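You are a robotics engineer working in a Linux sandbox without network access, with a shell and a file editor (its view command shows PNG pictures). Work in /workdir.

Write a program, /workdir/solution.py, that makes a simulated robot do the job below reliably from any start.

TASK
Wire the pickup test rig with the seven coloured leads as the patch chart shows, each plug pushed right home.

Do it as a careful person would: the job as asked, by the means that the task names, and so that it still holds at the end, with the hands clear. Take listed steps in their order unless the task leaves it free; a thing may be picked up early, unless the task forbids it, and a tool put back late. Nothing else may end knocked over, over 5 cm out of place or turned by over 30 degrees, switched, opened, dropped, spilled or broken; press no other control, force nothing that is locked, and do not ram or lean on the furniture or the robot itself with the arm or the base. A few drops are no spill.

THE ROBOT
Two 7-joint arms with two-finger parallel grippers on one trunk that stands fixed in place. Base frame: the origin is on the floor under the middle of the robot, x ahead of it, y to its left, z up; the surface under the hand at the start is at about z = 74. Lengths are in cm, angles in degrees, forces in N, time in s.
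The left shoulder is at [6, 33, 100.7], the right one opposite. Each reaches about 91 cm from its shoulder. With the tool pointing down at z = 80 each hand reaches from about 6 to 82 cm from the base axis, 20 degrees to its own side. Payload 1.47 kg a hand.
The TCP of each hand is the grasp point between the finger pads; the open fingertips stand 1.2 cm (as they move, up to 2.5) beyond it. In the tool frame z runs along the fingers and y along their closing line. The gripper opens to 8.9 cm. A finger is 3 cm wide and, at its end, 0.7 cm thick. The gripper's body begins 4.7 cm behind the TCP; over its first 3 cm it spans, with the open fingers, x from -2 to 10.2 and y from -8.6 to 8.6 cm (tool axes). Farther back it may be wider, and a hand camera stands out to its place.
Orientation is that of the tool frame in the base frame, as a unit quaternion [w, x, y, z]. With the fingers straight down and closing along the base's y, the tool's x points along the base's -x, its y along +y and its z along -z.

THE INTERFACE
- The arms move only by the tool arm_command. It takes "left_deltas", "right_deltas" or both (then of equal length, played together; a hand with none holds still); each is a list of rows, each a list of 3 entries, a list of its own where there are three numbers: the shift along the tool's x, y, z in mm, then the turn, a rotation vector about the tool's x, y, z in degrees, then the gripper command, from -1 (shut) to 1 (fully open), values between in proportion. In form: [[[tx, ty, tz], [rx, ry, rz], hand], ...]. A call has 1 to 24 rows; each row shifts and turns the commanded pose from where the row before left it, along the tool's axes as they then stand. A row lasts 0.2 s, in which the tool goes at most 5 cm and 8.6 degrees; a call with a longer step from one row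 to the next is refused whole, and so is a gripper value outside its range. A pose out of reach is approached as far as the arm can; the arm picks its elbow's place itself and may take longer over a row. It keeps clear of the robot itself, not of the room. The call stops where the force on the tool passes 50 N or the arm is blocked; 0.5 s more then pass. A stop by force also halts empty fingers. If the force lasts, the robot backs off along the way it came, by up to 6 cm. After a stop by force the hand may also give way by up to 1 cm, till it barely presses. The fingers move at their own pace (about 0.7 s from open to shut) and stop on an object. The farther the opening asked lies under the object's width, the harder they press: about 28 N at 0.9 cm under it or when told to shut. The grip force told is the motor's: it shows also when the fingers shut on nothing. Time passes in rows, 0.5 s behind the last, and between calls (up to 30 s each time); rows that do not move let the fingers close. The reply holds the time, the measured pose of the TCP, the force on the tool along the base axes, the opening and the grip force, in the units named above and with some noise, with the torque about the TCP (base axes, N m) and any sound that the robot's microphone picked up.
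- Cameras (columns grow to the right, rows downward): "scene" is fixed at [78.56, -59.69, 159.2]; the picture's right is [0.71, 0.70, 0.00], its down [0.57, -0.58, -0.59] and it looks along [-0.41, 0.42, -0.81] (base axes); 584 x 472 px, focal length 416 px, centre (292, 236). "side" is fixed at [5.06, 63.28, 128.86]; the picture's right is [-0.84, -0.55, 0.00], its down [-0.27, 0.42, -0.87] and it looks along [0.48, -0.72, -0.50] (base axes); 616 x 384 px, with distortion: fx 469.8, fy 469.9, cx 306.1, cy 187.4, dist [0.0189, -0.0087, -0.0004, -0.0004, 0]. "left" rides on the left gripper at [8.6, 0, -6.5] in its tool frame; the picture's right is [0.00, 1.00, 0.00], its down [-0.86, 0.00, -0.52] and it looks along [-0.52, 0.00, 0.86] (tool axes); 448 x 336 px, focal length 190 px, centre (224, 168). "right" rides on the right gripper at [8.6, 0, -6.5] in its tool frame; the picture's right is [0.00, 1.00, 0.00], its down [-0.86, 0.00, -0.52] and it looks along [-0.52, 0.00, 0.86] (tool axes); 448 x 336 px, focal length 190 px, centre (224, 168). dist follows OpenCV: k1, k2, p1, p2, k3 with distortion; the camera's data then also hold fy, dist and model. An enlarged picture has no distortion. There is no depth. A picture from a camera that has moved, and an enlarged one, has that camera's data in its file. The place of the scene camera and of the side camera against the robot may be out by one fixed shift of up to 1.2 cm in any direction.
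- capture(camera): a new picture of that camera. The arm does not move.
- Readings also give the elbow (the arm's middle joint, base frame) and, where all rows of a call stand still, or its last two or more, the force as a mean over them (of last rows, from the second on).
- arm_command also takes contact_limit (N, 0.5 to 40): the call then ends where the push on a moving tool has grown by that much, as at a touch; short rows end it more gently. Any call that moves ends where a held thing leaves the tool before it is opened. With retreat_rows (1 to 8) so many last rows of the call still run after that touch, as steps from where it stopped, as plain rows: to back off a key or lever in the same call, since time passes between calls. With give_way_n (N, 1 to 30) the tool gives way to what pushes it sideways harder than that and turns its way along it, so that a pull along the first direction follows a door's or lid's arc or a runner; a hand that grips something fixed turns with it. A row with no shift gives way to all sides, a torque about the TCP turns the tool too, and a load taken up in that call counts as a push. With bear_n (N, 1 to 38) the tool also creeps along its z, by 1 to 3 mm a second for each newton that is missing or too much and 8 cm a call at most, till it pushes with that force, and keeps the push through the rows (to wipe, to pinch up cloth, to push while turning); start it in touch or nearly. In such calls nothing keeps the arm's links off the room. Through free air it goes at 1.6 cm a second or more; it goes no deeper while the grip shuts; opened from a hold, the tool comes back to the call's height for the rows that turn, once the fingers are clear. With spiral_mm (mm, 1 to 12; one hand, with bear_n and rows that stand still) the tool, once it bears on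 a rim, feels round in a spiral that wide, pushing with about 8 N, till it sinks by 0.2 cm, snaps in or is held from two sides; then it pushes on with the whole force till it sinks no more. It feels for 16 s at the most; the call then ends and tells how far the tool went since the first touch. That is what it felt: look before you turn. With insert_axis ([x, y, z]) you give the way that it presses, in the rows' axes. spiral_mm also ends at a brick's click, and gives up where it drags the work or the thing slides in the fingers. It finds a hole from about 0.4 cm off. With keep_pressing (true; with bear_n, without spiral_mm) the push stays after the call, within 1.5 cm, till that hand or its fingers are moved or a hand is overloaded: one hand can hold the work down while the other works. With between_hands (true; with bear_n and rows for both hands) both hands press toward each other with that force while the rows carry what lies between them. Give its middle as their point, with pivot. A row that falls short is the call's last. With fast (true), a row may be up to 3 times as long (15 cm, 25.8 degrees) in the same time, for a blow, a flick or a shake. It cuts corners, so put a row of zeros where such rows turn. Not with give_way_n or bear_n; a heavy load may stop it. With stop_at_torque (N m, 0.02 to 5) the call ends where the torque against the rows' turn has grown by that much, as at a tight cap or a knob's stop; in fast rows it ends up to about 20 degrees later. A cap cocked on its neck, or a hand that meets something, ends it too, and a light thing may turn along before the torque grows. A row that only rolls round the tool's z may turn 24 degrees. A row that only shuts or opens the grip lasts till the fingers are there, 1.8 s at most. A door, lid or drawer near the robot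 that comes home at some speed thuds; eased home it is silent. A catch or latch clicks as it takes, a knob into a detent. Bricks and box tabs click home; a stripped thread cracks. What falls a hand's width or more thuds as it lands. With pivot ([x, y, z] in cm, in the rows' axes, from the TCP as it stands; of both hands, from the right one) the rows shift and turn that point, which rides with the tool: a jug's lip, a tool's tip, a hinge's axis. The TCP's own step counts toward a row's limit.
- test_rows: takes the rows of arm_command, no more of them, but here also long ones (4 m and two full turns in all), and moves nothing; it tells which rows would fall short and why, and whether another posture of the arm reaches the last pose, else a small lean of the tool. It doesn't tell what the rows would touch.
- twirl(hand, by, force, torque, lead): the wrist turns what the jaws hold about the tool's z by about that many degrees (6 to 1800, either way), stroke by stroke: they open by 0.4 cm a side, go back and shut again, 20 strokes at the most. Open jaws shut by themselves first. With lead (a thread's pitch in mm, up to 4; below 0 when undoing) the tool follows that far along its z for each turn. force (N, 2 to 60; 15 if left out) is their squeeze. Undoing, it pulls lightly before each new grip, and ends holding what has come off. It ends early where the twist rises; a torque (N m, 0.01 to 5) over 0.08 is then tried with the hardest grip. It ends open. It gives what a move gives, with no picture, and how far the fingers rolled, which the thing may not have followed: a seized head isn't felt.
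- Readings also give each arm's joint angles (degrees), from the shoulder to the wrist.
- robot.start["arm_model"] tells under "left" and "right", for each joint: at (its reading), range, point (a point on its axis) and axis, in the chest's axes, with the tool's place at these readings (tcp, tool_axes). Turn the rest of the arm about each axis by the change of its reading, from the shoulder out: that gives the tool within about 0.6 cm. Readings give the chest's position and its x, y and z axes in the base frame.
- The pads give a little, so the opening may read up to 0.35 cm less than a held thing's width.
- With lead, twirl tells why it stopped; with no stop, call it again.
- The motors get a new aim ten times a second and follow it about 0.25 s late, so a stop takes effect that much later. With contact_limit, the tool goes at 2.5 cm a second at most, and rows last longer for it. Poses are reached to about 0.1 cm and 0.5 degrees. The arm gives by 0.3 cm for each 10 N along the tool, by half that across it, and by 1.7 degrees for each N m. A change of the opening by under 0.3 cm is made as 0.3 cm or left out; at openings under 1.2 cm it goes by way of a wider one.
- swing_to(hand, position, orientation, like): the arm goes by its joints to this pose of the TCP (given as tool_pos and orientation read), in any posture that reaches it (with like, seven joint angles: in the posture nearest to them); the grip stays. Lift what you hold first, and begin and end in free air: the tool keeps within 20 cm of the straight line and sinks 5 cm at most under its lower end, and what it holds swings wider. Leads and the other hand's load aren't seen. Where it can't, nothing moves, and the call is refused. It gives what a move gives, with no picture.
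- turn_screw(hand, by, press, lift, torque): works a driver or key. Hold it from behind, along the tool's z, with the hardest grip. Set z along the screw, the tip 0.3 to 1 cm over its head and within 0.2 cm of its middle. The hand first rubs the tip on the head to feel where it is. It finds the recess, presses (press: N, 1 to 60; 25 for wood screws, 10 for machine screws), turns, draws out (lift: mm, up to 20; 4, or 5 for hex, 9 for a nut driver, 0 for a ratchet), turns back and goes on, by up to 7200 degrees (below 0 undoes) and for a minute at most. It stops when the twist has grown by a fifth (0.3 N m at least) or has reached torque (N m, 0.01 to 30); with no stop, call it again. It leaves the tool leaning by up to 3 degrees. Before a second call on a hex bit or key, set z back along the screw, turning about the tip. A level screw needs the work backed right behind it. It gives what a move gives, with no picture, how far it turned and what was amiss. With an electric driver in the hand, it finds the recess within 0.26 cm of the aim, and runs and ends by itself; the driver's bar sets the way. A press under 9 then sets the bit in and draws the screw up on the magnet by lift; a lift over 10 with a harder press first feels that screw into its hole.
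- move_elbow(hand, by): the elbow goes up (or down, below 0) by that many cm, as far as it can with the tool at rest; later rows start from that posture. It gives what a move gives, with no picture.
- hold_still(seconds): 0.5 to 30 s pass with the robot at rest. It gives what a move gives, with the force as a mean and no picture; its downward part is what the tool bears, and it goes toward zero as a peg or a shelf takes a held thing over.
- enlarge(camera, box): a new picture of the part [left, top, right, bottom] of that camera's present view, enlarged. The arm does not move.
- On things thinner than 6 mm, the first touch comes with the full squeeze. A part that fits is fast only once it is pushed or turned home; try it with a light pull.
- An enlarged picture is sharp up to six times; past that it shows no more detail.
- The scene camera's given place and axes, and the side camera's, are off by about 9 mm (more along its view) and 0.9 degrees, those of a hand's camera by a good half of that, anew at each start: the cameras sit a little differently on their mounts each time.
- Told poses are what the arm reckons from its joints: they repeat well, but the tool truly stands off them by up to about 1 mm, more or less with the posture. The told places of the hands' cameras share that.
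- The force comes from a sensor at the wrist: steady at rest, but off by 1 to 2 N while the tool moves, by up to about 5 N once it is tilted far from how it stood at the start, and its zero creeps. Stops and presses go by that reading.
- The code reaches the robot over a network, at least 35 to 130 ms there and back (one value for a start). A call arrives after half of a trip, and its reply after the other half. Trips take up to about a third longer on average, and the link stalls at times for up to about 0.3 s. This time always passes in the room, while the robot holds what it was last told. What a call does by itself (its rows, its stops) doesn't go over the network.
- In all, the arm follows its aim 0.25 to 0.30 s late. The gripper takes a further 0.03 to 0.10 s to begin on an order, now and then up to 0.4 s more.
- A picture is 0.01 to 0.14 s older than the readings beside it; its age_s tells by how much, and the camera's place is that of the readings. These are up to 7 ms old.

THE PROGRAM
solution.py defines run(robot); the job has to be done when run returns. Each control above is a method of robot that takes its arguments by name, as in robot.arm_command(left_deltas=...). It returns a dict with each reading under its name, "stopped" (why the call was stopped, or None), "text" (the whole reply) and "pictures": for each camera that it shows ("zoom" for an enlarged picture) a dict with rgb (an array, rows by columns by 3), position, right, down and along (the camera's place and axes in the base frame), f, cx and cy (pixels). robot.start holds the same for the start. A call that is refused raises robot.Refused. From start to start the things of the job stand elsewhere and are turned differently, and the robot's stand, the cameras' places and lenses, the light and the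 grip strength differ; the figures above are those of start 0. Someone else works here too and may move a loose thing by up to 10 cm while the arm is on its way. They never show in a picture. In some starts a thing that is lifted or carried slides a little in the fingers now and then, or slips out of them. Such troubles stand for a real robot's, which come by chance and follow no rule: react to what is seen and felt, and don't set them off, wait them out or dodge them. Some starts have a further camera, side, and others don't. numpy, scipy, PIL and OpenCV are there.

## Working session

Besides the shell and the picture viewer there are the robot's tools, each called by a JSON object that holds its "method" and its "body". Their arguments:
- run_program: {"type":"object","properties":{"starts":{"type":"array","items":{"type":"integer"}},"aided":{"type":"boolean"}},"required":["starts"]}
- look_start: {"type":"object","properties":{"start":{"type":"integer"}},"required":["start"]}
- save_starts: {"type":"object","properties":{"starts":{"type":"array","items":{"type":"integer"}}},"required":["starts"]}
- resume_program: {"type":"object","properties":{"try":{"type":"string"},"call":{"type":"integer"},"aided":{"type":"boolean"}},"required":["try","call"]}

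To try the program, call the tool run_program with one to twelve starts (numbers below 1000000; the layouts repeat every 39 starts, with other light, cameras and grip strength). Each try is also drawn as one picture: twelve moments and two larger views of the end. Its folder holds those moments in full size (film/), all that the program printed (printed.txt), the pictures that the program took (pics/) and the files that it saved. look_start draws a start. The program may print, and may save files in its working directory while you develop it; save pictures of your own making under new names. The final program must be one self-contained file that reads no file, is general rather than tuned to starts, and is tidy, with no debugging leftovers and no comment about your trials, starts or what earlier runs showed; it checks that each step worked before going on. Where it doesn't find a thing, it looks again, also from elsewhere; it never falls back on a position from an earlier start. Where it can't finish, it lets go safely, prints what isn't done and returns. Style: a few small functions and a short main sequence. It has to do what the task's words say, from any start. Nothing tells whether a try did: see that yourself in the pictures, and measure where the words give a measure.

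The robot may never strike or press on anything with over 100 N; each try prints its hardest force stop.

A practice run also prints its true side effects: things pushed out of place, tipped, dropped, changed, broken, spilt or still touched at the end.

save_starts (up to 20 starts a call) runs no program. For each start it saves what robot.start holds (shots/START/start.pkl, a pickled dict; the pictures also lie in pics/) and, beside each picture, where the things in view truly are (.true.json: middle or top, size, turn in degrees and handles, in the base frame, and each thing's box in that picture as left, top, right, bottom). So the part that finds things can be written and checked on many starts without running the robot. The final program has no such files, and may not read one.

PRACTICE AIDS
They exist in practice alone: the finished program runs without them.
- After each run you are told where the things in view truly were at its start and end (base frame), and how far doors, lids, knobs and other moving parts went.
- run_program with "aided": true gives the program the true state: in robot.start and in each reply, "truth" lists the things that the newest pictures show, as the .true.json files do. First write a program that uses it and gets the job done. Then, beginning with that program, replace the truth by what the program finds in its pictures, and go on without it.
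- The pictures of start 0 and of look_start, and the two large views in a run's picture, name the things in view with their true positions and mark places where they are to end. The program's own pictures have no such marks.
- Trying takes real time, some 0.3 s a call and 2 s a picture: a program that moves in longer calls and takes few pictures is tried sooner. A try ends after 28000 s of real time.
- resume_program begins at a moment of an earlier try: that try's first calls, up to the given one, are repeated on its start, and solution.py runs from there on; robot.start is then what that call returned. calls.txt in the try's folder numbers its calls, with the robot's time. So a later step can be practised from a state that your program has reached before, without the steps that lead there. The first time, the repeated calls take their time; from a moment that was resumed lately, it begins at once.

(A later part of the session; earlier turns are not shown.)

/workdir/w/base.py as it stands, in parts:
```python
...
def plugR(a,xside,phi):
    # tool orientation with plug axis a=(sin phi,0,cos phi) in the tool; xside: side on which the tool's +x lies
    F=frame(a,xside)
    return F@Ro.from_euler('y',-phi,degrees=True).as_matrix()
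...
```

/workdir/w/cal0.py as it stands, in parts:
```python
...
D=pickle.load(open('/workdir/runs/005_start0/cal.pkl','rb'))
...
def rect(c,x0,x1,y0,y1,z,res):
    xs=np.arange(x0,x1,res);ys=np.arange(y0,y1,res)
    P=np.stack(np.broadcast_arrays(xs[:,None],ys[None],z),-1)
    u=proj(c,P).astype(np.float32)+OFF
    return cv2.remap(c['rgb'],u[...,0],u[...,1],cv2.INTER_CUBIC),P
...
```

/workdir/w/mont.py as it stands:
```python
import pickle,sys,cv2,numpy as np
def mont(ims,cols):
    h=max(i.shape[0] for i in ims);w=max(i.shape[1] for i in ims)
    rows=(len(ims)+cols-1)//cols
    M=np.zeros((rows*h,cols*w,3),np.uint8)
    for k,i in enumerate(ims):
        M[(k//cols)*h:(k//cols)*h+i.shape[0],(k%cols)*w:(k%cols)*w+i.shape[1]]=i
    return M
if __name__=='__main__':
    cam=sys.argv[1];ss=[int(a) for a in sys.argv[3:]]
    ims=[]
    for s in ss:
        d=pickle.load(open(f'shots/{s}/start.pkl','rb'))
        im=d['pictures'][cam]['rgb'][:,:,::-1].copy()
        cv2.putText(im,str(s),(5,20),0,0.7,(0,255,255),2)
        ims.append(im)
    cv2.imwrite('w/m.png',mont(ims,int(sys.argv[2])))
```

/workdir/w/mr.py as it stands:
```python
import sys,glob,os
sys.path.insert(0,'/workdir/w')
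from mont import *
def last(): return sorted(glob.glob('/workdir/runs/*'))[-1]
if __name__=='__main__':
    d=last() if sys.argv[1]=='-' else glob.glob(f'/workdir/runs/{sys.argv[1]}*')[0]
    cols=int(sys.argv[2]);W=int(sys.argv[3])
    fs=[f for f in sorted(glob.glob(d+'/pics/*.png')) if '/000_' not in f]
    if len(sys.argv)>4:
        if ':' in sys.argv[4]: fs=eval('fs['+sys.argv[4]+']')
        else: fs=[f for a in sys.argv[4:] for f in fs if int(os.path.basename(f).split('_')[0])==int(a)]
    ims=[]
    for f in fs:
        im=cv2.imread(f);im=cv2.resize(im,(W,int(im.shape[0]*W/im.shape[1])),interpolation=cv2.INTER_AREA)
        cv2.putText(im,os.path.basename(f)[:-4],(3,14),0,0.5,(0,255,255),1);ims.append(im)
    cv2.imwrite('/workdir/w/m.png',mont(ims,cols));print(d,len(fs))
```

{"method": "run_program", "body": {"starts": [0], "aided": true}}

```text
start 0: the program ran to its end; ended at 29 s after 29 calls; force stops 0; side effects: none; picture: runs/007_start0/film.png
truly, at the start (base frame, cm): green patch lead middle [30.7, 19.5, 74.4]; green plug middle [39.1, 24.6, 74.7], turned -70.0 degrees; green plug middle [40.3, 21.8, 74.7], turned -67.0 degrees; red patch lead middle [32.6, 14.9, 74.3]; red plug middle [42.6, 15.8, 74.7], turned -93.0 degrees; red plug middle [41.8, 11.8, 74.7], turned -96.0 degrees; white patch lead middle [60.1, 26.1, 74.3]; white plug middle [50.8, 29.5, 74.7], turned 82.0 degrees; white plug middle [50.2, 25.4, 74.7], turned 82.0 degrees; purple patch lead middle [65.8, 11.5, 74.3]; purple plug middle [57.4, 16.9, 74.7], turned 69.0 degrees; purple plug middle [55.9, 12.9, 74.7], turned 69.0 degrees; blue patch lead middle [26.7, -38.1, 74.3]; blue plug middle [33.6, -31.0, 74.7], turned -56.0 degrees; blue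 plug middle [35.9, -34.5, 74.7], turned -56.0 degrees; orange patch lead middle [38.1, -50.1, 74.3]
truly, at the end (base frame, cm): green patch lead middle [30.7, 19.5, 74.4]; green plug middle [39.1, 24.6, 74.7], turned -70.0 degrees; green plug middle [40.3, 21.8, 74.7], turned -67.0 degrees; red patch lead middle [32.6, 14.9, 74.3]; red plug middle [42.6, 15.8, 74.7], turned -93.0 degrees; red plug middle [41.8, 11.8, 74.7], turned -96.0 degrees; white patch lead middle [60.1, 26.1, 74.3]; white plug middle [50.8, 29.5, 74.7], turned 82.0 degrees; white plug middle [50.2, 25.4, 74.7], turned 82.0 degrees; purple patch lead middle [65.8, 11.5, 74.3]; purple plug middle [57.4, 16.9, 74.7], turned 69.0 degrees; purple plug middle [55.9, 12.9, 74.7], turned 69.0 degrees; blue patch lead middle [22.6, -7.2, 75.0]; blue plug middle [29.5, -10.0, 74.7], turned 171.0 degrees; blue plug middle [29.3, -14.7, 74.7], turned 37.0 degrees; orange patch lead middle [38.1, -50.1, 74.3]
STOP stopped in row 1 (right hand): the force on the tool changed by as much as was asked; the commanded pose now lies on the row's line, as far along as the tool got
grip 11.9 [ 31.31 -32.53  76.9 ] [ 1.3 -1.5 -1.4] [ 0.22 -0.01  0.23] 1.39 27.9 
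[18.6, 4.7, 10.3, 109.1, -171.4, -62.0, 115.1]
[44.5, 30.4, -19.0, 79.0, -163.5, -94.7, 175.5]
[46.2, 30.2, -22.7, 80.2, -160.8, -94.4, 176.5]
[([34.5, -9.4, 97.3], -64.0, 16), ([29.5, -13.1, 77.3], 157.0, 8)]
 25.7 [36.2  -8.87 99.05] [-0.5  0.3  0.6] [-0.05 -0.12  0.01] 1.39 28.3 
[56.2, 33.9, -42.1, 84.0, -148.7, -94.5, 175.2]
[-13.67  -6.55  14.1 ] 26.9 [36.66 -8.74 98.18] [-0.4  0.3  0.7] [-0.06 -0.12  0.01] 1.39 27.9 
['t: 26.9'] ['stopped', 'text', 't', 'chest position', 'chest axes', 'truth', 'pictures']
[([29.5, -10.0, 74.7], 171.0, 82), ([29.3, -14.7, 74.7], 37.0, 91)]
```

```bash
cd /workdir; python3 w/mr.py - 4 448
```

```text
/workdir/runs/007_start0 13
```

View /workdir/w/m.png

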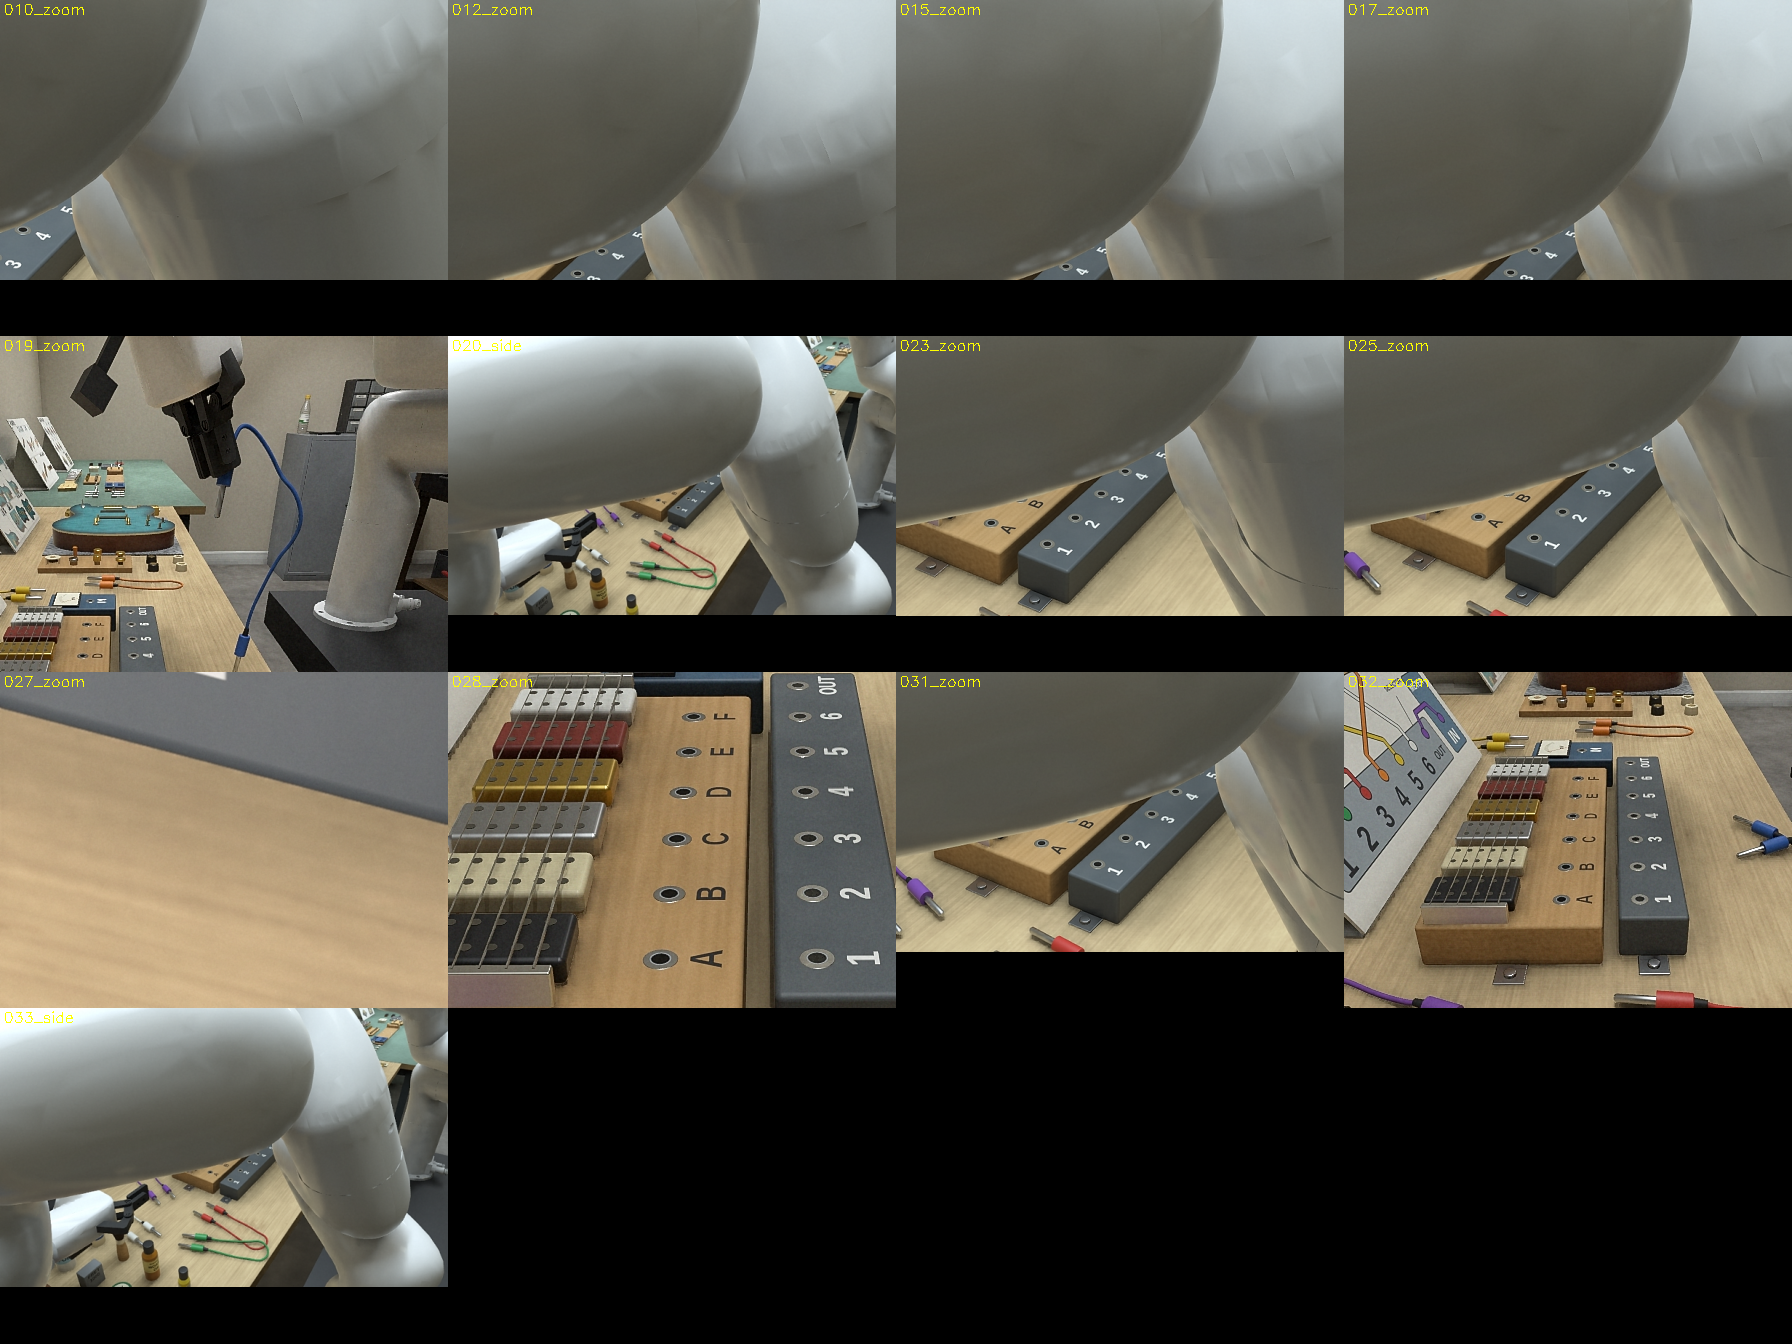

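```bash
cd /workdir/w; cat > rigs.py <<'E'
from cal0 import *
import json
from mont import mont
res=.25
T,_=rect(D[2][2],39.5,60,-29,8,77.8,res);T=cv2.GaussianBlur(T,(0,0),.8)
out={};ims=[]
for s in range(39):
    d=pickle.load(open(f'../shots/{s}/start.pkl','rb'))
    best=(0,)
    for cn,c in d['pictures'].items():
        im,P=rect(c,15,95,-60,50,77.8,res)
        for ang in np.arange(-6,6.1,1):
            M=cv2.getRotationMatrix2D((T.shape[1]/2,T.shape[0]/2),ang,1)
            m=cv2.matchTemplate(im,cv2.warpAffine(T,M,T.shape[1::-1],borderMode=cv2.BORDER_REPLICATE),cv2.TM_CCOEFF_NORMED)
            i,j=np.unravel_index(m.argmax(),m.shape)
            if m[i,j]>best[0]:best=(m[i,j],cn,ang,P[i,j,0]-39.5+43,P[i,j,1]+29+3.7)
    out[s]=best[3:]
    th={}
    for c in d['pictures']:
        for t in json.load(open(f'../shots/{s}/pics/000_{c}.true.json'))['things']:
            if 'plug' in t['name']: th.setdefault(t['name'][:3],set()).add((t['centre'][0]-best[3],t['centre'][1]-best[4],t['yaw']))
    print(s,'%.2f %s %d  %.1f %.1f'%best,' '.join(k+str(np.mean(list(v),0).round().astype(int).tolist()).replace(' ','') for k,v in sorted(th.items())))
pickle.dump(out,open('rigs.pkl','wb'))
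E
python3 rigs.py
```

```text
0 0.70 left -1  42.5 3.0 blu[-8,-36,-56] gre[-3,20,-68] pur[14,12,69] red[0,11,-94] whi[8,24,82]
1 0.66 side -1  53.0 3.2 blu[-7,-36,-62] gre[-1,20,-71] pur[20,8,91] red[-3,9,-90] whi[11,22,100]
2 0.63 side -1  47.8 -2.3 blu[-5,-44,-81] gre[1,21,-104] pur[11,12,72] red[-8,9,-63] whi[13,21,120]
3 0.66 right 0  53.5 9.4 blu[-4,-44,-84] gre[-4,19,-83] pur[18,9,68] red[-11,0,-58] whi[7,21,78]
4 0.67 side -1  48.2 14.2 blu[-8,-45,-58] gre[-5,22,-65] pur[9,12,76] red[-4,7,-75] whi[7,22,67]
5 0.69 left -1  42.8 17.9 blu[1,-44,-62] gre[-11,21,-63] pur[10,12,106] red[-7,8,-96] whi[13,22,106]
6 0.73 left -1  43.5 13.4 blu[-11,-35,-104] gre[-4,19,-108] pur[10,11,74] red[-8,10,-96] whi[14,23,101]
7 0.71 scene 0  47.8 14.4 blu[-10,-39,-114] gre[-9,18,-61] pur[10,10,78] red[0,12,-97] whi[2,22,108]
8 0.66 side -1  54.2 2.7 blu[-10,-39,-110] gre[-5,21,-83] pur[6,13,101] red[-3,10,-59] whi[4,21,90]
9 0.69 left -1  48.5 13.4 blu[-4,-42,-102] gre[-3,20,-76] pur[9,10,71] red[-3,10,-92] whi[13,23,99]
10 0.68 side -1  52.0 14.2 blu[-10,-46,-80] gre[-5,20,-72] pur[14,12,87] red[-7,10,-116] whi[5,18,81]
11 0.63 left -1  38.0 18.7 blu[-4,-42,-53] gre[-2,20,-76] pur[17,10,67] red[-1,11,-84] whi[10,22,102]
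12 0.65 left -1  53.2 7.7 blu[-2,-43,-105] gre[-5,21,-106] pur[19,8,71] red[-5,11,-79] whi[8,23,56]
13 0.60 left 0  48.0 13.9 blu[-11,-44,-54] gre[-5,20,-72] pur[10,10,79] red[0,11,-90] whi[12,21,116]
14 0.63 side -1  57.5 0.2 blu[0,-37,-125] gre[-10,23,-110] pur[18,15,79] red[2,13,-98] whi[13,25,118]
15 0.72 left -1  42.8 23.4 blu[-10,-31,-116] gre[0,20,-78] pur[10,11,76] red[-8,10,-66] whi[15,23,83]
16 0.64 scene -2  53.0 8.7 blu[-4,-44,-67] gre[2,23,-99] pur[11,11,91] red[-4,10,-76] whi[13,22,83]
17 0.69 side -1  52.0 12.7 blu[-7,-40,-115] gre[-7,22,-83] pur[18,11,113] red[1,10,-85] whi[14,22,114]
18 0.67 left -1  47.8 2.5 blu[-9,-41,-97] gre[-4,20,-98] pur[11,10,96] red[0,10,-83] whi[16,20,84]
19 0.64 side -2  53.5 17.9 blu[-11,-36,-116] gre[-5,23,-64] pur[7,11,98] red[-12,-1,-66] whi[12,20,96]
20 0.66 side -1  48.5 -1.5 blu[-11,-38,-68] gre[-11,23,-54] pur[17,12,90] red[-3,10,-87] whi[7,20,72]
21 0.74 side 0  55.0 18.4 blu[-10,-36,-59] gre[-7,20,-118] pur[4,14,79] red[-9,10,-94] whi[7,24,99]
22 0.67 side -2  48.0 10.9 blu[-10,-34,-78] gre[2,22,-86] pur[10,13,70] red[-2,14,-90] whi[12,26,100]
23 0.62 left -1  48.0 18.9 blu[-10,-35,-123] gre[0,21,-82] pur[6,9,104] red[-12,0,-61] whi[17,21,105]
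24 0.67 side 1  58.8 -1.3 blu[-1,-45,-97] gre[-2,20,-86] pur[7,13,100] red[-8,9,-69] whi[17,18,86]
25 0.71 right 0  43.2 24.4 blu[-7,-45,-65] gre[0,23,-69] pur[10,12,87] red[-9,4,-56] whi[10,22,78]
26 0.69 scene -1  58.0 6.5 blu[-6,-41,-77] gre[-8,23,-75] pur[5,12,63] red[-8,11,-87] whi[4,23,125]
27 0.69 left -1  43.2 -1.0 blu[-9,-36,-82] gre[0,22,-112] pur[18,10,78] red[-8,9,-89] whi[13,18,82]
28 0.71 scene -2  52.2 10.7 blu[-8,-29,-69] gre[-1,24,-86] pur[12,14,108] red[-2,14,-78] whi[16,24,122]
29 0.63 side 1  51.2 8.0 blu[-4,-44,-96] gre[-1,23,-98] pur[13,10,88] red[-7,12,-87] whi[9,20,113]
30 0.69 side -1  54.0 10.7 blu[-4,-39,-101] gre[0,26,-92] pur[9,14,85] red[-2,14,-110] whi[18,11,93]
31 0.67 side 2  51.0 8.4 blu[-5,-45,-84] gre[-9,22,-116] pur[14,12,109] red[0,10,-77] whi[8,24,96]
32 0.61 right 1  51.8 14.2 blu[-3,-43,-109] gre[-5,19,-80] pur[19,11,84] red[-10,2,-72] whi[18,18,89]
33 0.67 scene 1  54.8 9.4 blu[-3,-45,-93] gre[-12,18,-91] pur[7,12,86] red[-3,10,-91] whi[16,19,102]
34 0.64 right 1  48.2 19.9 blu[-5,-39,-116] gre[-7,20,-84] pur[14,8,70] red[0,9,-71] whi[13,21,96]
35 0.67 side -1  52.0 17.2 blu[-10,-38,-112] gre[-2,22,-76] pur[10,12,92] red[-6,13,-99] whi[11,24,112]
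36 0.67 scene -1  60.2 8.4 blu[-9,-42,-101] gre[-13,19,-56] pur[9,12,80] red[-2,12,-82] whi[9,20,97]
37 0.67 left -1  42.8 13.7 blu[-6,-45,-117] gre[-10,22,-90] pur[19,9,92] red[0,11,-105] whi[12,19,91]
38 0.69 side 1  48.5 7.7 blu[-10,-36,-122] gre[-8,24,-75] pur[8,10,89] red[-8,9,-85] whi[3,20,76]
```

```bash
cd /workdir/w; cat > kin.py <<'E'
from base import *
class Arm:
    def __init__(s,st,h):
        m=st['arm_model'][h];s.at=np.radians(m['at']);s.lim=np.radians(m['range'])
        o=np.array(st['chest position']);s.pt=np.array(m['point'])+o;s.ax=np.array(m['axis']);s.ax/=np.linalg.norm(s.ax,axis=1)[:,None]
        s.tcp=np.array(m['tcp'])+o;s.R=Ro.from_matrix(np.array(m['tool_axes']).T).as_matrix()
    def fk(s,q):
        Rs=Ro.from_rotvec(s.ax*(q-s.at)[:,None]).as_matrix()
        R=np.eye(3);t=np.zeros(3);P=[];A=[]
        for i in range(7):
            P.append(R@s.pt[i]+t);A.append(R@s.ax[i])
            t=t+R@(s.pt[i]-Rs[i]@s.pt[i]);R=R@Rs[i]
        return R@s.tcp+t,R@s.R,np.array(P),np.array(A)
    def ik(s,q,p,R,n=40,null=0):
        q=q.copy()
        for k in range(n):
            p0,R0,P,A=s.fk(q)
            e=np.r_[(p-p0)/25,Ro.from_matrix(R@R0.T).as_rotvec()]
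            if np.linalg.norm(e)<1e-3:break
            J=np.vstack([np.cross(A,p0-P).T/25,A.T])
            dq=J.T@np.linalg.solve(J@J.T+2e-3*np.eye(6),e)
            q=np.clip(q+dq*min(1,.3/np.abs(dq).max()),s.lim[:,0],s.lim[:,1])
        return q,np.linalg.norm(e)
    def follow(s,q,poses):
        out=[]
        p,R,_,_=s.fk(q)
        for p1,R1 in poses:
            rv=Ro.from_matrix(R.T@R1).as_rotvec();n=int(max(np.linalg.norm(p1-p)/3,np.linalg.norm(rv)/.12))+1;w=0
            for i in range(1,n+1):
                q,e=s.ik(q,p+(p1-p)*i/n,R@Ro.from_rotvec(rv*i/n).as_matrix(),10);w=max(w,e)
            out.append((np.degrees(q).round().astype(int),w));p,R=p1,R1
        return out
def dirv(az):return np.array([np.cos(np.radians(az)),np.sin(np.radians(az)),0])
if __name__=='__main__':
    st=pickle.load(open('../shots/0/start.pkl','rb'));A=Arm(st,'right')
    qh=np.radians([0,0,0,120,0,60,-70])
    print(A.fk(qh)[:2])
    up=np.array([0,0,1.])
    for sx,sy in[(38,18.7),(43,24.4),(43,-1),(58.8,-1.3),(55,18.4)]:
      for k in(0,3,6):
        S=np.array([sx,sy-5*k,77.8]);G=np.array([sx-10,S[1],76.5]);a=dirv(90)
        Rv=plugR(a,up,90);Rs=plugR(a,up,35);Rn=plugR(-up,dirv(180),35);Rf=plugR(-up,dirv(-80),35);Rm=plugR(-up,dirv(0),35)
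        Rm=plugR(dirv(20)-up*1.0,up,35)
        o=A.follow(qh,[(G+up*15,Rv),(G,Rv),(G,Rs),(G+up*8,Rs),(S+[-6,0,8],Rn),(S+[-2,0,3],Rn)])
        o2=A.follow(np.radians(o[3][0]),[(S+[-4,0,15],Rm),(S+[6,-2,20],Rf),(S+[6,-2,3],Rf)])
        print((sx,sy,k),'stage',o[2][0],'near',o[-1][0],'%.2f'%max(w for _,w in o),'far',o2[-1][0],'%.2f'%max(w for _,w in o2))
E
python3 kin.py
```

```text
(array([ 52.4 , -33.02,  94.92]), array([[ 0.34,  0.94, -0.  ],
       [ 0.94, -0.34,  0.  ],
       [-0.  , -0.  , -1.  ]]))
(38, 18.7, 0) stage [ 26  48  27 134 -32 -41 -19] near [ 29  42  48 105 -80  63 -61] 0.00 far [ 48  33  -1 106  59  33  78] 0.00
(38, 18.7, 3) stage [-24  58  52 159 -22 -35 -64] near [-61 -23 118 140 -44  15 -77] 0.00 far [-131  -19  164  126   67   40   59] 0.00
(38, 18.7, 6) stage [  17    6   -1  165   99   53 -169] near [ -34  -29   90  168    7   -7 -126] 0.00 far [-36  15  51 139  42  36  58] 0.00
(43, 24.4, 0) stage [ 19  57  37 119 -31 -27 -26] near [ 42  49  35  86 -73  60 -71] 0.00 far [50 45 -5 86 54 39 87] 0.00
(43, 24.4, 3) stage [-15  58  51 145 -26 -28 -53] near [ 16  31  46 120 -82  49 -62] 0.00 far [  4  34  35 114  31  27  86] 0.00
(43, 24.4, 6) stage [ -39   29   62  152   99   27 -170] near [-131   -6  172  145  -86   21  -59] 0.00 far [-146  -20  165  124   59   48   54] 0.01
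(43, -1, 0) stage [ -47   67   67  159    9  -18 -100] near [-88 -15 134 140 -69  16 -66] 0.00 far [-143  -22  167  121   61   45   58] 0.00
(43, -1, 3) stage [   4   10   -2  158   84   56 -166] near [ -55  -23   95  168    4  -16 -138] 0.00 far [-38  22  45 130  31  41  61] 0.00
(43, -1, 6) stage [   5   18  -34  150   60   71 -170] near [ -20   -2   27  177    7  -30 -175] 0.26 far [-32  19  18 125  32  56  44] 0.00
(58.8, -1.3, 0) stage [ -40   62   64  130   19    7 -107] near [ 14  29  21 115 -80  27 -78] 0.00 far [ 6 46 15 84 31 51 76] 0.00
(58.8, -1.3, 3) stage [ -40   36   43  131   56   39 -142] near [ -8  20  23 128 -98  15 -74] 0.00 far [-22  46  32  91  15  54  73] 0.00
(58.8, -1.3, 6) stage [ -35   32   15  123   50   62 -149] near [  12   17  -10  147   -4  -19 -173] 0.27 far [-22  44  15  85  24  67  57] 0.00
(55, 18.4, 0) stage [ -7  70  56 115 -14  -8 -63] near [ 35  47  25  86 -69  47 -82] 0.00 far [35 57 -1 65 43 51 89] 0.00
(55, 18.4, 3) stage [-35  66  64 135   4  -3 -92] near [ 17  30  27 115 -80  34 -74] 0.00 far [11 43 16 91 34 45 78] 0.00
(55, 18.4, 6) stage [ -45   38   55  138   60   29 -144] near [-20  22  45 132 -98  26 -71] 0.00 far [-128  -55  119   96   82   86   46] 0.00
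```

```bash
mkdir -p /workdir/src; cd /workdir/src; cat > a_core.py <<'E'
"""Wire the pickup test rig as its patch chart shows.

Lengths are in cm and angles in degrees, in the robot's base frame unless said otherwise.
"""
import cv2
import numpy as np
from scipy import ndimage
from scipy.optimize import least_squares
from scipy.spatial.transform import Rotation

UP = np.array([0.0, 0.0, 1.0])
LENS = np.array([8.6, 0.0, -6.5])                   # a hand camera in its tool frame
LENS_AXES = np.array([[0, 1, 0], [-0.8556, 0, -0.5176], [-0.5176, 0, 0.8556]]).T
FULL_OPENING = 8.87


class Setback(Exception):
    """A step did not work; the caller looks again and tries anew."""


# ---------------------------------------------------------------- geometry

def unit(v):
    v = np.asarray(v, float)
    return v / np.linalg.norm(v, axis=-1, keepdims=True)


def heading(angle):
    return np.array([np.cos(np.radians(angle)), np.sin(np.radians(angle)), 0.0])


def bearing(v):
    return np.degrees(np.arctan2(v[1], v[0]))


def turn(axis, angle):
    return Rotation.from_rotvec(np.asarray(axis, float) * np.radians(angle)).as_matrix()


def frame(z, x):
    """The axes with this z whose x lies nearest to the given x."""
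    z = unit(z)
    x = unit(x - z * np.dot(x, z))
    return np.stack([x, np.cross(z, x), z], 1)


def path(start, goal, extra_roll=0, step=4.0):
    """Poses from start to goal: the tool's z tilts the short way while it rolls about it."""
    (p0, r0), (p1, r1) = start, goal
    normal = np.cross(r0[:, 2], r1[:, 2])
    tilt = np.degrees(np.arctan2(np.linalg.norm(normal), r0[:, 2] @ r1[:, 2]))
    normal = normal / (np.linalg.norm(normal) + 1e-12)
    roll = bearing(((turn(normal, tilt) @ r0).T @ r1)[:, 0]) + extra_roll
    n = int(max(np.linalg.norm(p1 - p0) / step, np.hypot(tilt, roll) / min(8, 3 * step))) + 1
    return [(p0 + (p1 - p0) * s, turn(normal, tilt * s) @ r0 @ turn(UP, roll * s))
            for s in np.arange(1, n + 1) / n]


class Chain:
    """The kinematics of one arm."""

    def __init__(self, start, name):
        model, chest = start["arm_model"][name], np.array(start["chest position"])
        self.zero, self.limits = np.radians(model["at"]), np.radians(model["range"])
        self.points, self.axes = np.array(model["point"]) + chest, unit(model["axis"])
        self.tcp = np.array(model["tcp"]) + chest
        self.tool = Rotation.from_matrix(np.array(model["tool_axes"]).T).as_matrix()

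    def forward(self, joints):
        rot, shift, points, axes = np.eye(3), np.zeros(3), [], []
        turns = Rotation.from_rotvec(self.axes * (joints - self.zero)[:, None]).as_matrix()
        for point, axis, r in zip(self.points, self.axes, turns):
            points.append(rot @ point + shift)
            axes.append(rot @ axis)
            rot, shift = rot @ r, shift + rot @ (point - r @ point)
        return rot @ self.tcp + shift, rot @ self.tool, np.array(points), np.array(axes)

    def follow(self, joints, poses, margin=6):
        """The joints at the end of these poses, or None if one is out of reach."""
        low, high = (self.limits + np.radians([margin, -margin])).T
        for p, r in poses:
            for _ in range(12):
                p0, r0, points, axes = self.forward(joints)
                error = np.r_[(p - p0) / 25, Rotation.from_matrix(r @ r0.T).as_rotvec()]
                if np.linalg.norm(error) < 0.01:
                    break
                jac = np.vstack([np.cross(axes, p0 - points).T / 25, axes.T])
                change = jac.T @ np.linalg.solve(jac @ jac.T + 0.01 * np.eye(6), error)
                joints = np.clip(joints + np.clip(change, -0.2, 0.2), low, high)
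            else:
                return None
        return joints


# ---------------------------------------------------------------- pictures

class View:
    """A picture with its camera, corrected for how that camera sits on its mount."""

    def __init__(self, picture, mount):
        self.picture, self.rgb, self.f = picture, picture["rgb"], picture["f"]
        axes = np.stack([picture["right"], picture["down"], picture["along"]], 1)
        self.position = picture["position"] + axes @ mount[:3]
        self.axes = axes @ turn(mount[3:], 1)
        self.centre = np.array([picture["cx"], picture["cy"]]) - 0.5

    def project(self, points):
        d = (points - self.position) @ self.axes
        return d[..., :2] / np.maximum(d[..., 2:], 1e-3) * self.f + self.centre

    def rays(self, pixels):
        d = (pixels - self.centre) / self.f
        return unit(np.concatenate([d, np.ones_like(d[..., :1])], -1) @ self.axes.T)

    def sample(self, image, points):
        """The image's values at a two-dimensional array of points; 0 outside the picture."""
        return cv2.remap(image, self.project(points).astype(np.float32), None, cv2.INTER_LINEAR)


def grid(centre, half, cell):
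    """A level lattice of points about centre."""
    xs, ys = (np.arange(-n, n + 1) * cell for n in np.round(np.broadcast_to(half, 2) / cell))
    return centre + np.stack(np.broadcast_arrays(xs[:, None], ys[None, :], 0.0), -1)


def peaks(score, spacing, least):
    top = (score == ndimage.maximum_filter(score, spacing)) & (score > least)
    return sorted(map(tuple, np.argwhere(top)), key=lambda at: -score[at])


# ---------------------------------------------------------------- hands

class Hand:
    def __init__(self, robot, name):
        self.robot, self.name, self.reading = robot, name, robot.start
        self.side = 1 if name == "left" else -1
        self.chain = Chain(robot.start, name)
        self.mount = np.zeros(6)
        self.command = 1.0

    def read(self, what):
        return np.array(self.reading[f"{self.name}_{what}"], float)

    @property
    def pose(self):
        return self.read("tool_pos"), Rotation.from_quat(np.roll(self.read("orientation"), -1)).as_matrix()

    @property
    def joints(self):
        return np.radians(self.read("joint angles"))

    def play(self, rows, **options):
        """Run rows of (shift, turn); return why the arm stopped early, if it did."""
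        rows = [[list(map(float, s)), list(map(float, t)), self.command] for s, t in rows]
        for i in range(0, len(rows), 24):
            self.reading = self.robot.arm_command(**{self.name + "_deltas": rows[i:i + 24]}, **options)
            if self.reading["stopped"]:
                return self.reading["stopped"]
        return None

    def trace(self, poses, **options):
        poses = [self.pose] + poses
        rows = [(r0.T @ (p1 - p0) * 10, Rotation.from_matrix(r0.T @ r1).as_rotvec(degrees=True))
                for (p0, r0), (p1, r1) in zip(poses, poses[1:])]
        return self.play(rows + [(np.zeros(3), np.zeros(3))] * 2, **options)

    def route(self, goals, start=None, joints=None, step=4.0):
        """Poses through the goals, rolling the long way where the wrist needs it; None if out of reach."""
        poses = [start or self.pose]
        joints = self.joints if joints is None else joints
        for goal in goals:
            for extra in (0, 360, -360):
                leg = path(poses[-1], goal, extra, step)
                reached = self.chain.follow(joints, leg)
                if reached is not None:
                    break
            else:
                return None, None
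            poses, joints = poses + leg, reached
        return poses[1:], joints

    def move(self, position, axes=None, step=4.0, **options):
        goal = (np.asarray(position, float), self.pose[1] if axes is None else axes)
        poses = self.route([goal], step=step)[0] or path(self.pose, goal, 0, step)
        return self.trace(poses, **options)

    def open_to(self, gap):
        self.command = 2 * gap / FULL_OPENING - 1
        self.play([(np.zeros(3), np.zeros(3))])

    def zoom(self, box):
        return self.robot.enlarge(camera=self.name, box=list(map(float, box)))["pictures"]["zoom"]

    def look(self, point, zoom):
        """An enlarged view about a point."""
        p, r = self.pose
        d = (point - p - r @ LENS) @ r @ LENS_AXES
        middle = np.array([224.0, 168.0])
        half = middle / zoom
        at = np.clip(middle + 190 * d[:2] / d[2], half, 2 * middle - half)
        return View(self.zoom(np.r_[at - half, at + half]), self.mount)

    def look_wide(self):
        """The camera's whole view at twice its resolution."""
        tiles = [[self.zoom([x, y, x + 224, y + 168]) for x in (0, 224)] for y in (0, 168)]
        rgb = np.vstack([np.hstack([tile["rgb"] for tile in row]) for row in tiles])
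        return View(dict(tiles[0][0], rgb=rgb), self.mount)


def camera_pose(target, distance, azimuth=0, slant=(0, 0)):
    """The tool pose whose camera looks down at target; the picture's top is toward azimuth."""
    along = unit([slant[0], slant[1], -1])
    down = frame(along, -heading(azimuth))[:, 0]
    axes = np.stack([np.cross(down, along), down, along], 1) @ LENS_AXES.T
    return target - along * distance - axes @ LENS, Rotation.from_matrix(axes).as_matrix()
E
cat > b_rig.py <<'E'


# ---------------------------------------------------------------- the rig

# Sockets in the rig's frame: the selector's row, then the pickups' row and the meter.
PITCH, ROW_GAP, RIG_HEIGHT = 5.0, 6.2, 3.8
SOCKETS = {name: (0.0, -PITCH * i, 0.0) for i, name in enumerate(["1", "2", "3", "4", "5", "6", "OUT"])}
SOCKETS.update({name: (ROW_GAP, -PITCH * i, 0.0) for i, name in enumerate("ABCDEF")})
SOCKETS["IN"] = (ROW_GAP, -34.7, 0.0)
SOCKET_PLAN = np.array(list(SOCKETS.values()))


class Rig:
    def __init__(self, x, y, z, yaw):
        self.origin, self.yaw, self.axes = np.array([x, y, z]), yaw, turn(UP, yaw)
        self.table = z - RIG_HEIGHT

    def at(self, local):
        return self.origin + np.asarray(local, float) @ self.axes.T

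    def local(self, points):
        return (points - self.origin) @ self.axes

    def socket(self, name):
        return self.at(SOCKETS[name])


def ring_scores(view, points, cell):
    """How much darker each point is than a socket's ring about it: all round, and on average."""
    image = view.sample(view.rgb[..., 2].astype(np.float32), points)
    n = int(0.7 / cell)
    dx, dy = np.mgrid[-n:n + 1, -n:n + 1] * cell
    radius, angle = np.hypot(dx, dy), np.arctan2(dy, dx)
    ring = (radius > 0.42) & (radius < 0.62)
    masks = [radius < 0.22] + [ring & (np.cos(angle - k * np.pi / 4) > 0.9) for k in range(8)]
    hole, *sectors = [cv2.filter2D(image, -1, (m / m.sum()).astype(np.float32)) for m in masks]
    mean = np.mean(sectors, 0)
    return (np.min(sectors, 0) - hole) / (mean + 10), mean - hole


def spot_rig(view, top):
    """The rig whose sockets best match the rings in a wide view, or None."""
    cell = 0.1
    points = grid(np.r_[view.position[:2] + [8, 0], top], (30, 45), cell)
    score = ndimage.maximum_filter(np.clip(ring_scores(view, points, cell)[0], 0, 0.3), 7)[::2, ::2]
    points, best = points[::2, ::2], (0, None)
    for yaw in np.arange(-15, 15.1, 1):
        offsets = np.round((SOCKET_PLAN @ turn(UP, yaw).T)[:, :2] / (2 * cell)).astype(int)
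        total = cv2.blur(sum(np.roll(score, -o, (0, 1)) for o in offsets) / len(offsets), (3, 3))
        at = np.unravel_index(total.argmax(), total.shape)
        if total[at] > best[0]:
            best = (total[at], Rig(*points[at], yaw))
    return best[1] if best[0] > 0.12 else None


def socket_pixels(view, rig, reach):
    """(index, pixel) of each socket that shows within reach of where it is expected."""
    cell, found = 0.04, []
    for i, expected in enumerate(rig.at(SOCKET_PLAN)):
        points = grid(expected, reach + 0.8, cell)
        pixels = view.project(points[[0, 0, -1, -1], [0, -1, 0, -1]])
        score, contrast = (s[20:-20, 20:-20] for s in ring_scores(view, points, cell))
        a, b = np.unravel_index(score.argmax(), score.shape)
        if score[a, b] > 0.2 and pixels.min() > 0 and np.all(pixels < view.rgb.shape[1::-1]):
            near = np.hypot(*(np.indices(score.shape) - np.reshape([a, b], (2, 1, 1)))) * cell < 0.25
            weight = np.maximum(contrast - 0.7 * contrast[a, b], 0) * near
            found.append((i, view.project(np.tensordot(weight, points[20:-20, 20:-20], 2) / weight.sum())))
    return found


def fit_mount(views, rig):
    """The camera's mounting error and the rig's pose that explain several views of the sockets."""
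    x = np.r_[np.zeros(6), rig.origin, rig.yaw]
    for reach in (1.6, 0.4):
        seen = [(v.picture, socket_pixels(View(v.picture, x[:6]), Rig(*x[6:]), reach)) for v in views]
        seen = [(picture, *map(np.array, zip(*found))) for picture, found in seen if len(found) >= 6]
        if len(seen) < 4:
            raise Setback("too few views of the sockets")

        def misfit(x):
            places = Rig(*x[6:]).at(SOCKET_PLAN)
            return np.concatenate([(View(picture, x[:6]).project(places[index]) - pixels).ravel()
                                   for picture, index, pixels in seen] + [x[:6]])

        x = least_squares(misfit, x, loss="soft_l1").x
    if np.median(np.abs(misfit(x))) > 1.5:
        raise Setback("the views of the sockets disagree")
    return x[:6], Rig(*x[6:])
E
cat > z_collect.py <<'E'

import pickle
def run(robot):
    L,R=Hand(robot,'left'),Hand(robot,'right');D={}
    def vis(h,pose,tag):
        s=h.move(*pose);e=np.linalg.norm(h.pose[0]-pose[0])
        if s or e>.3:print(tag,h.name,s,round(e,1),h.read('joint angles'))
    def park(h):
        h.move(np.r_[h.pose[0][:2],113]);vis(h,camera_pose(np.array([38,h.side*52,77.8]),45,h.side*10),'park')
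    park(L);park(R)
    vis(R,camera_pose(np.array([42,-5,77.8]),44),'wide')
    v=R.look_wide();D['wide']=v.picture
    rig=spot_rig(v,77.8)
    for h in (R,L):
        c=rig.at([3,-17,0]);views=[]
        for d,az,sl in[(32,0,(0,0)),(27,-50*h.side,(0,-.15*h.side)),(36,0,(.4,0)),(28,35*h.side,(.1,-.3*h.side)),(30,-25*h.side,(.05,-.5*h.side))]:
            vis(h,camera_pose(c,d,az,sl),'cal');views.append(h.look(c,1.6))
        D['cal'+h.name]=[v.picture for v in views]
        try:
            h.mount,rg=fit_mount(views,rig);D['mount'+h.name]=h.mount;D['rig'+h.name]=np.r_[rg.origin,rg.yaw]
            if h is R:rig=rg
        except Setback as e:print(e)
        if h is R:
            t=rig.at([24,-15,8]);vis(h,camera_pose(t,42,0,(1.3,0)),'chart');D['chart']=h.look(t,1.7).picture
        D['home'+h.name]=[]
        t=rig.at([3,16 if h is L else -46,-3])
        for sl in((.05,-.25*h.side),(.3,.2*h.side)):
            vis(h,camera_pose(t,38,0,sl),'home');D['home'+h.name].append(h.look_wide().picture)
        park(h)
    pickle.dump(D,open('d.pkl','wb'))
E
cat a_core.py b_rig.py z_collect.py > ../solution.py
```

```text
(no output)
```

{"method": "run_program", "body": {"starts": [0,24]}}

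```text
start 0: the program ran to its end; ended at 75 s after 56 calls; force stops 0; side effects: none; picture: runs/008_start0/film.png
truly, at the start (base frame, cm): green patch lead middle [30.7, 19.5, 74.4]; green plug middle [39.1, 24.6, 74.7], turned -70.0 degrees; green plug middle [40.3, 21.8, 74.7], turned -67.0 degrees; red patch lead middle [32.6, 14.9, 74.3]; red plug middle [42.6, 15.8, 74.7], turned -93.0 degrees; red plug middle [41.8, 11.8, 74.7], turned -96.0 degrees; white patch lead middle [60.1, 26.1, 74.3]; white plug middle [50.8, 29.5, 74.7], turned 82.0 degrees; white plug middle [50.2, 25.4, 74.7], turned 82.0 degrees; purple patch lead middle [65.8, 11.5, 74.3]; purple plug middle [57.4, 16.9, 74.7], turned 69.0 degrees; purple plug middle [55.9, 12.9, 74.7], turned 69.0 degrees; blue patch lead middle [26.7, -38.1, 74.3]; blue plug middle [33.6, -31.0, 74.7], turned -56.0 degrees; blue plug middle [35.9, -34.5, 74.7], turned -56.0 degrees; orange patch lead middle [38.1, -50.1, 74.3]
truly, at the end (base frame, cm): green patch lead middle [30.7, 19.5, 74.4]; green plug middle [39.1, 24.6, 74.7], turned -70.0 degrees; green plug middle [40.3, 21.8, 74.7], turned -67.0 degrees; red patch lead middle [32.6, 14.9, 74.3]; red plug middle [42.6, 15.8, 74.7], turned -93.0 degrees; red plug middle [41.8, 11.8, 74.7], turned -96.0 degrees; white patch lead middle [60.1, 26.1, 74.3]; white plug middle [50.8, 29.5, 74.7], turned 82.0 degrees; white plug middle [50.2, 25.4, 74.7], turned 82.0 degrees; purple patch lead middle [65.8, 11.5, 74.3]; purple plug middle [57.4, 16.9, 74.7], turned 69.0 degrees; purple plug middle [55.9, 12.9, 74.7], turned 69.0 degrees; blue patch lead middle [26.7, -38.1, 74.3]; blue plug middle [33.6, -31.0, 74.7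], turned -56.0 degrees; blue plug middle [35.9, -34.5, 74.7], turned -56.0 degrees; orange patch lead middle [38.1, -50.1, 74.3]
cal left None 0.4 [-52.9 -41.9  96.6 105.7  22.7  49.   41.7]

start 24: the program ran to its end; ended at 72 s after 55 calls; force stops 0; side effects: none; picture: runs/008_start24/film.png
truly, at the start (base frame, cm): green patch lead middle [46.6, 17.9, 74.3]; green plug middle [56.2, 20.8, 74.7], turned -86.0 degrees; green plug middle [56.5, 16.6, 74.7], turned -86.0 degrees; red patch lead middle [42.2, 4.3, 74.3]; red plug middle [50.5, 9.7, 74.7], turned -69.0 degrees; red plug middle [52.0, 5.8, 74.7], turned -69.0 degrees; white patch lead middle [85.1, 16.5, 74.3]; white plug middle [75.5, 19.2, 74.7], turned 86.0 degrees; white plug middle [75.3, 15.0, 74.7], turned 86.0 degrees; purple patch lead middle [75.7, 11.9, 74.3]; purple plug middle [65.7, 13.3, 74.7], turned 100.0 degrees; purple plug middle [66.4, 9.2, 74.7], turned 100.0 degrees; blue patch lead middle [48.5, -44.8, 74.3]; blue plug middle [58.5, -43.9, 74.7], turned -97.0 degrees; blue plug middle [57.9, -48.1, 74.7], turned -97.0 degrees; orange patch lead middle [51.8, -54.6, 74.3]
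truly, at the end (base frame, cm): green patch lead middle [46.6, 17.9, 74.3]; green plug middle [56.2, 20.8, 74.7], turned -86.0 degrees; green plug middle [56.5, 16.6, 74.7], turned -86.0 degrees; red patch lead middle [42.2, 4.3, 74.3]; red plug middle [50.5, 9.7, 74.7], turned -69.0 degrees; red plug middle [52.0, 5.8, 74.7], turned -69.0 degrees; white patch lead middle [85.1, 16.5, 74.3]; white plug middle [75.5, 19.2, 74.7], turned 86.0 degrees; white plug middle [75.3, 15.0, 74.7], turned 86.0 degrees; purple patch lead middle [75.7, 11.9, 74.3]; purple plug middle [65.7, 13.3, 74.7], turned 100.0 degrees; purple plug middle [66.4, 9.2, 74.7], turned 100.0 degrees; blue patch lead middle [48.5, -44.8, 74.3]; blue plug middle [58.5, -43.9, 74.7], turned -97.0 degrees; blue plug middle [57.9, -48.1, 74.7], turned -97.0 degrees; orange patch lead middle [51.8, -54.6, 74.3]
cal left None 1.0 [-60.6 -51.1 102.6 103.6  13.6  29.1  50.4]
```

```bash
cd /workdir; cat > w/geo.py <<'E'
import sys,glob,pickle;sys.path.insert(0,'/workdir/w')
exec(open('/workdir/src/a_core.py').read()+open('/workdir/src/b_rig.py').read())
from mont import mont
np.set_printoptions(precision=2,suppress=True,linewidth=200)
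for f in sorted(glob.glob(f'/workdir/runs/{sys.argv[1]}*/d.pkl')):
    D=pickle.load(open(f,'rb'));print(f)
    for h in('right','left'):
        m=D['mount'+h];rg=D['rig'+h];print(h,m,rg)
        seen=[(p,*map(np.array,zip(*socket_pixels(View(p,m),Rig(*rg),.8)))) for p in D['cal'+h]]
        S=Rig(*rg).at(SOCKET_PLAN)
        def res(x): return np.concatenate([(View(p,x[:6]).project((S+x[6:].reshape(-1,3))[i])-u).ravel() for p,i,u in seen]+[x*.01])
        o=least_squares(res,np.r_[m,np.zeros(42)]);L=Rig(*rg).local(S+o.x[6:].reshape(-1,3))
        print('  free',o.x[:6],'rms %.2f'%np.std(o.fun),[len(i) for _,i,_ in seen],'pitch %.3f gap %.3f'%((L[0,1]-L[6,1])/6,(L[7:13,0]-L[:6,0]).mean()),'IN',L[13]-L[0],'dz',(L[7:13,2]-L[:6,2]).mean().round(2))
ims=[D['wide']['rgb'],D['homeright'][0]['rgb'],D['homeleft'][1]['rgb'],cv2.resize(D['chart']['rgb'],(896,672))]
cv2.imwrite('/workdir/w/m.png',cv2.resize(mont(ims,2),None,fx=.75,fy=.75,interpolation=cv2.INTER_AREA)[...,::-1])
E
python3 w/geo.py 008
```

```text
/workdir/runs/008_start0/d.pkl
right [ 0.07 -0.5   0.24 -0.73 -0.05 -0.25] [42.92  3.52 77.83  0.26]
  free [ 0.15 -0.54  0.23 -0.79 -0.21 -0.6 ] rms 0.11 [14, 11, 14, 10, 11] pitch 5.004 gap 6.215 IN [  6.42 -34.62   0.08] dz -0.02
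left [ 0.02  0.1   0.49 -0.16  0.26  0.  ] [42.84  3.67 77.84  0.07]
  free [ 0.12  0.11  0.41 -0.16  0.06  0.17] rms 0.13 [14, 11, 14, 11, 10] pitch 5.019 gap 6.222 IN [  6.11 -34.78  -0.02] dz 0.01
/workdir/runs/008_start24/d.pkl
right [ 0.18 -0.32 -0.38  0.33 -0.13 -0.01] [57.99 -1.06 77.86 -0.04]
  free [ 0.19 -0.33 -0.47  0.33 -0.16  0.2 ] rms 0.16 [7, 9, 14, 11, 9] pitch 5.014 gap 6.217 IN [  6.1  -34.81  -0.05] dz 0.03
left [-0.09  0.11 -1.57  0.16 -0.02  0.1 ] [57.91 -1.12 77.83  0.23]
  free [-0.1   0.11 -1.44  0.16  0.    0.1 ] rms 0.07 [9, 7, 14, 9, 10] pitch 4.970 gap 6.182 IN [  6.18 -34.47  -0.07] dz -0.05
```

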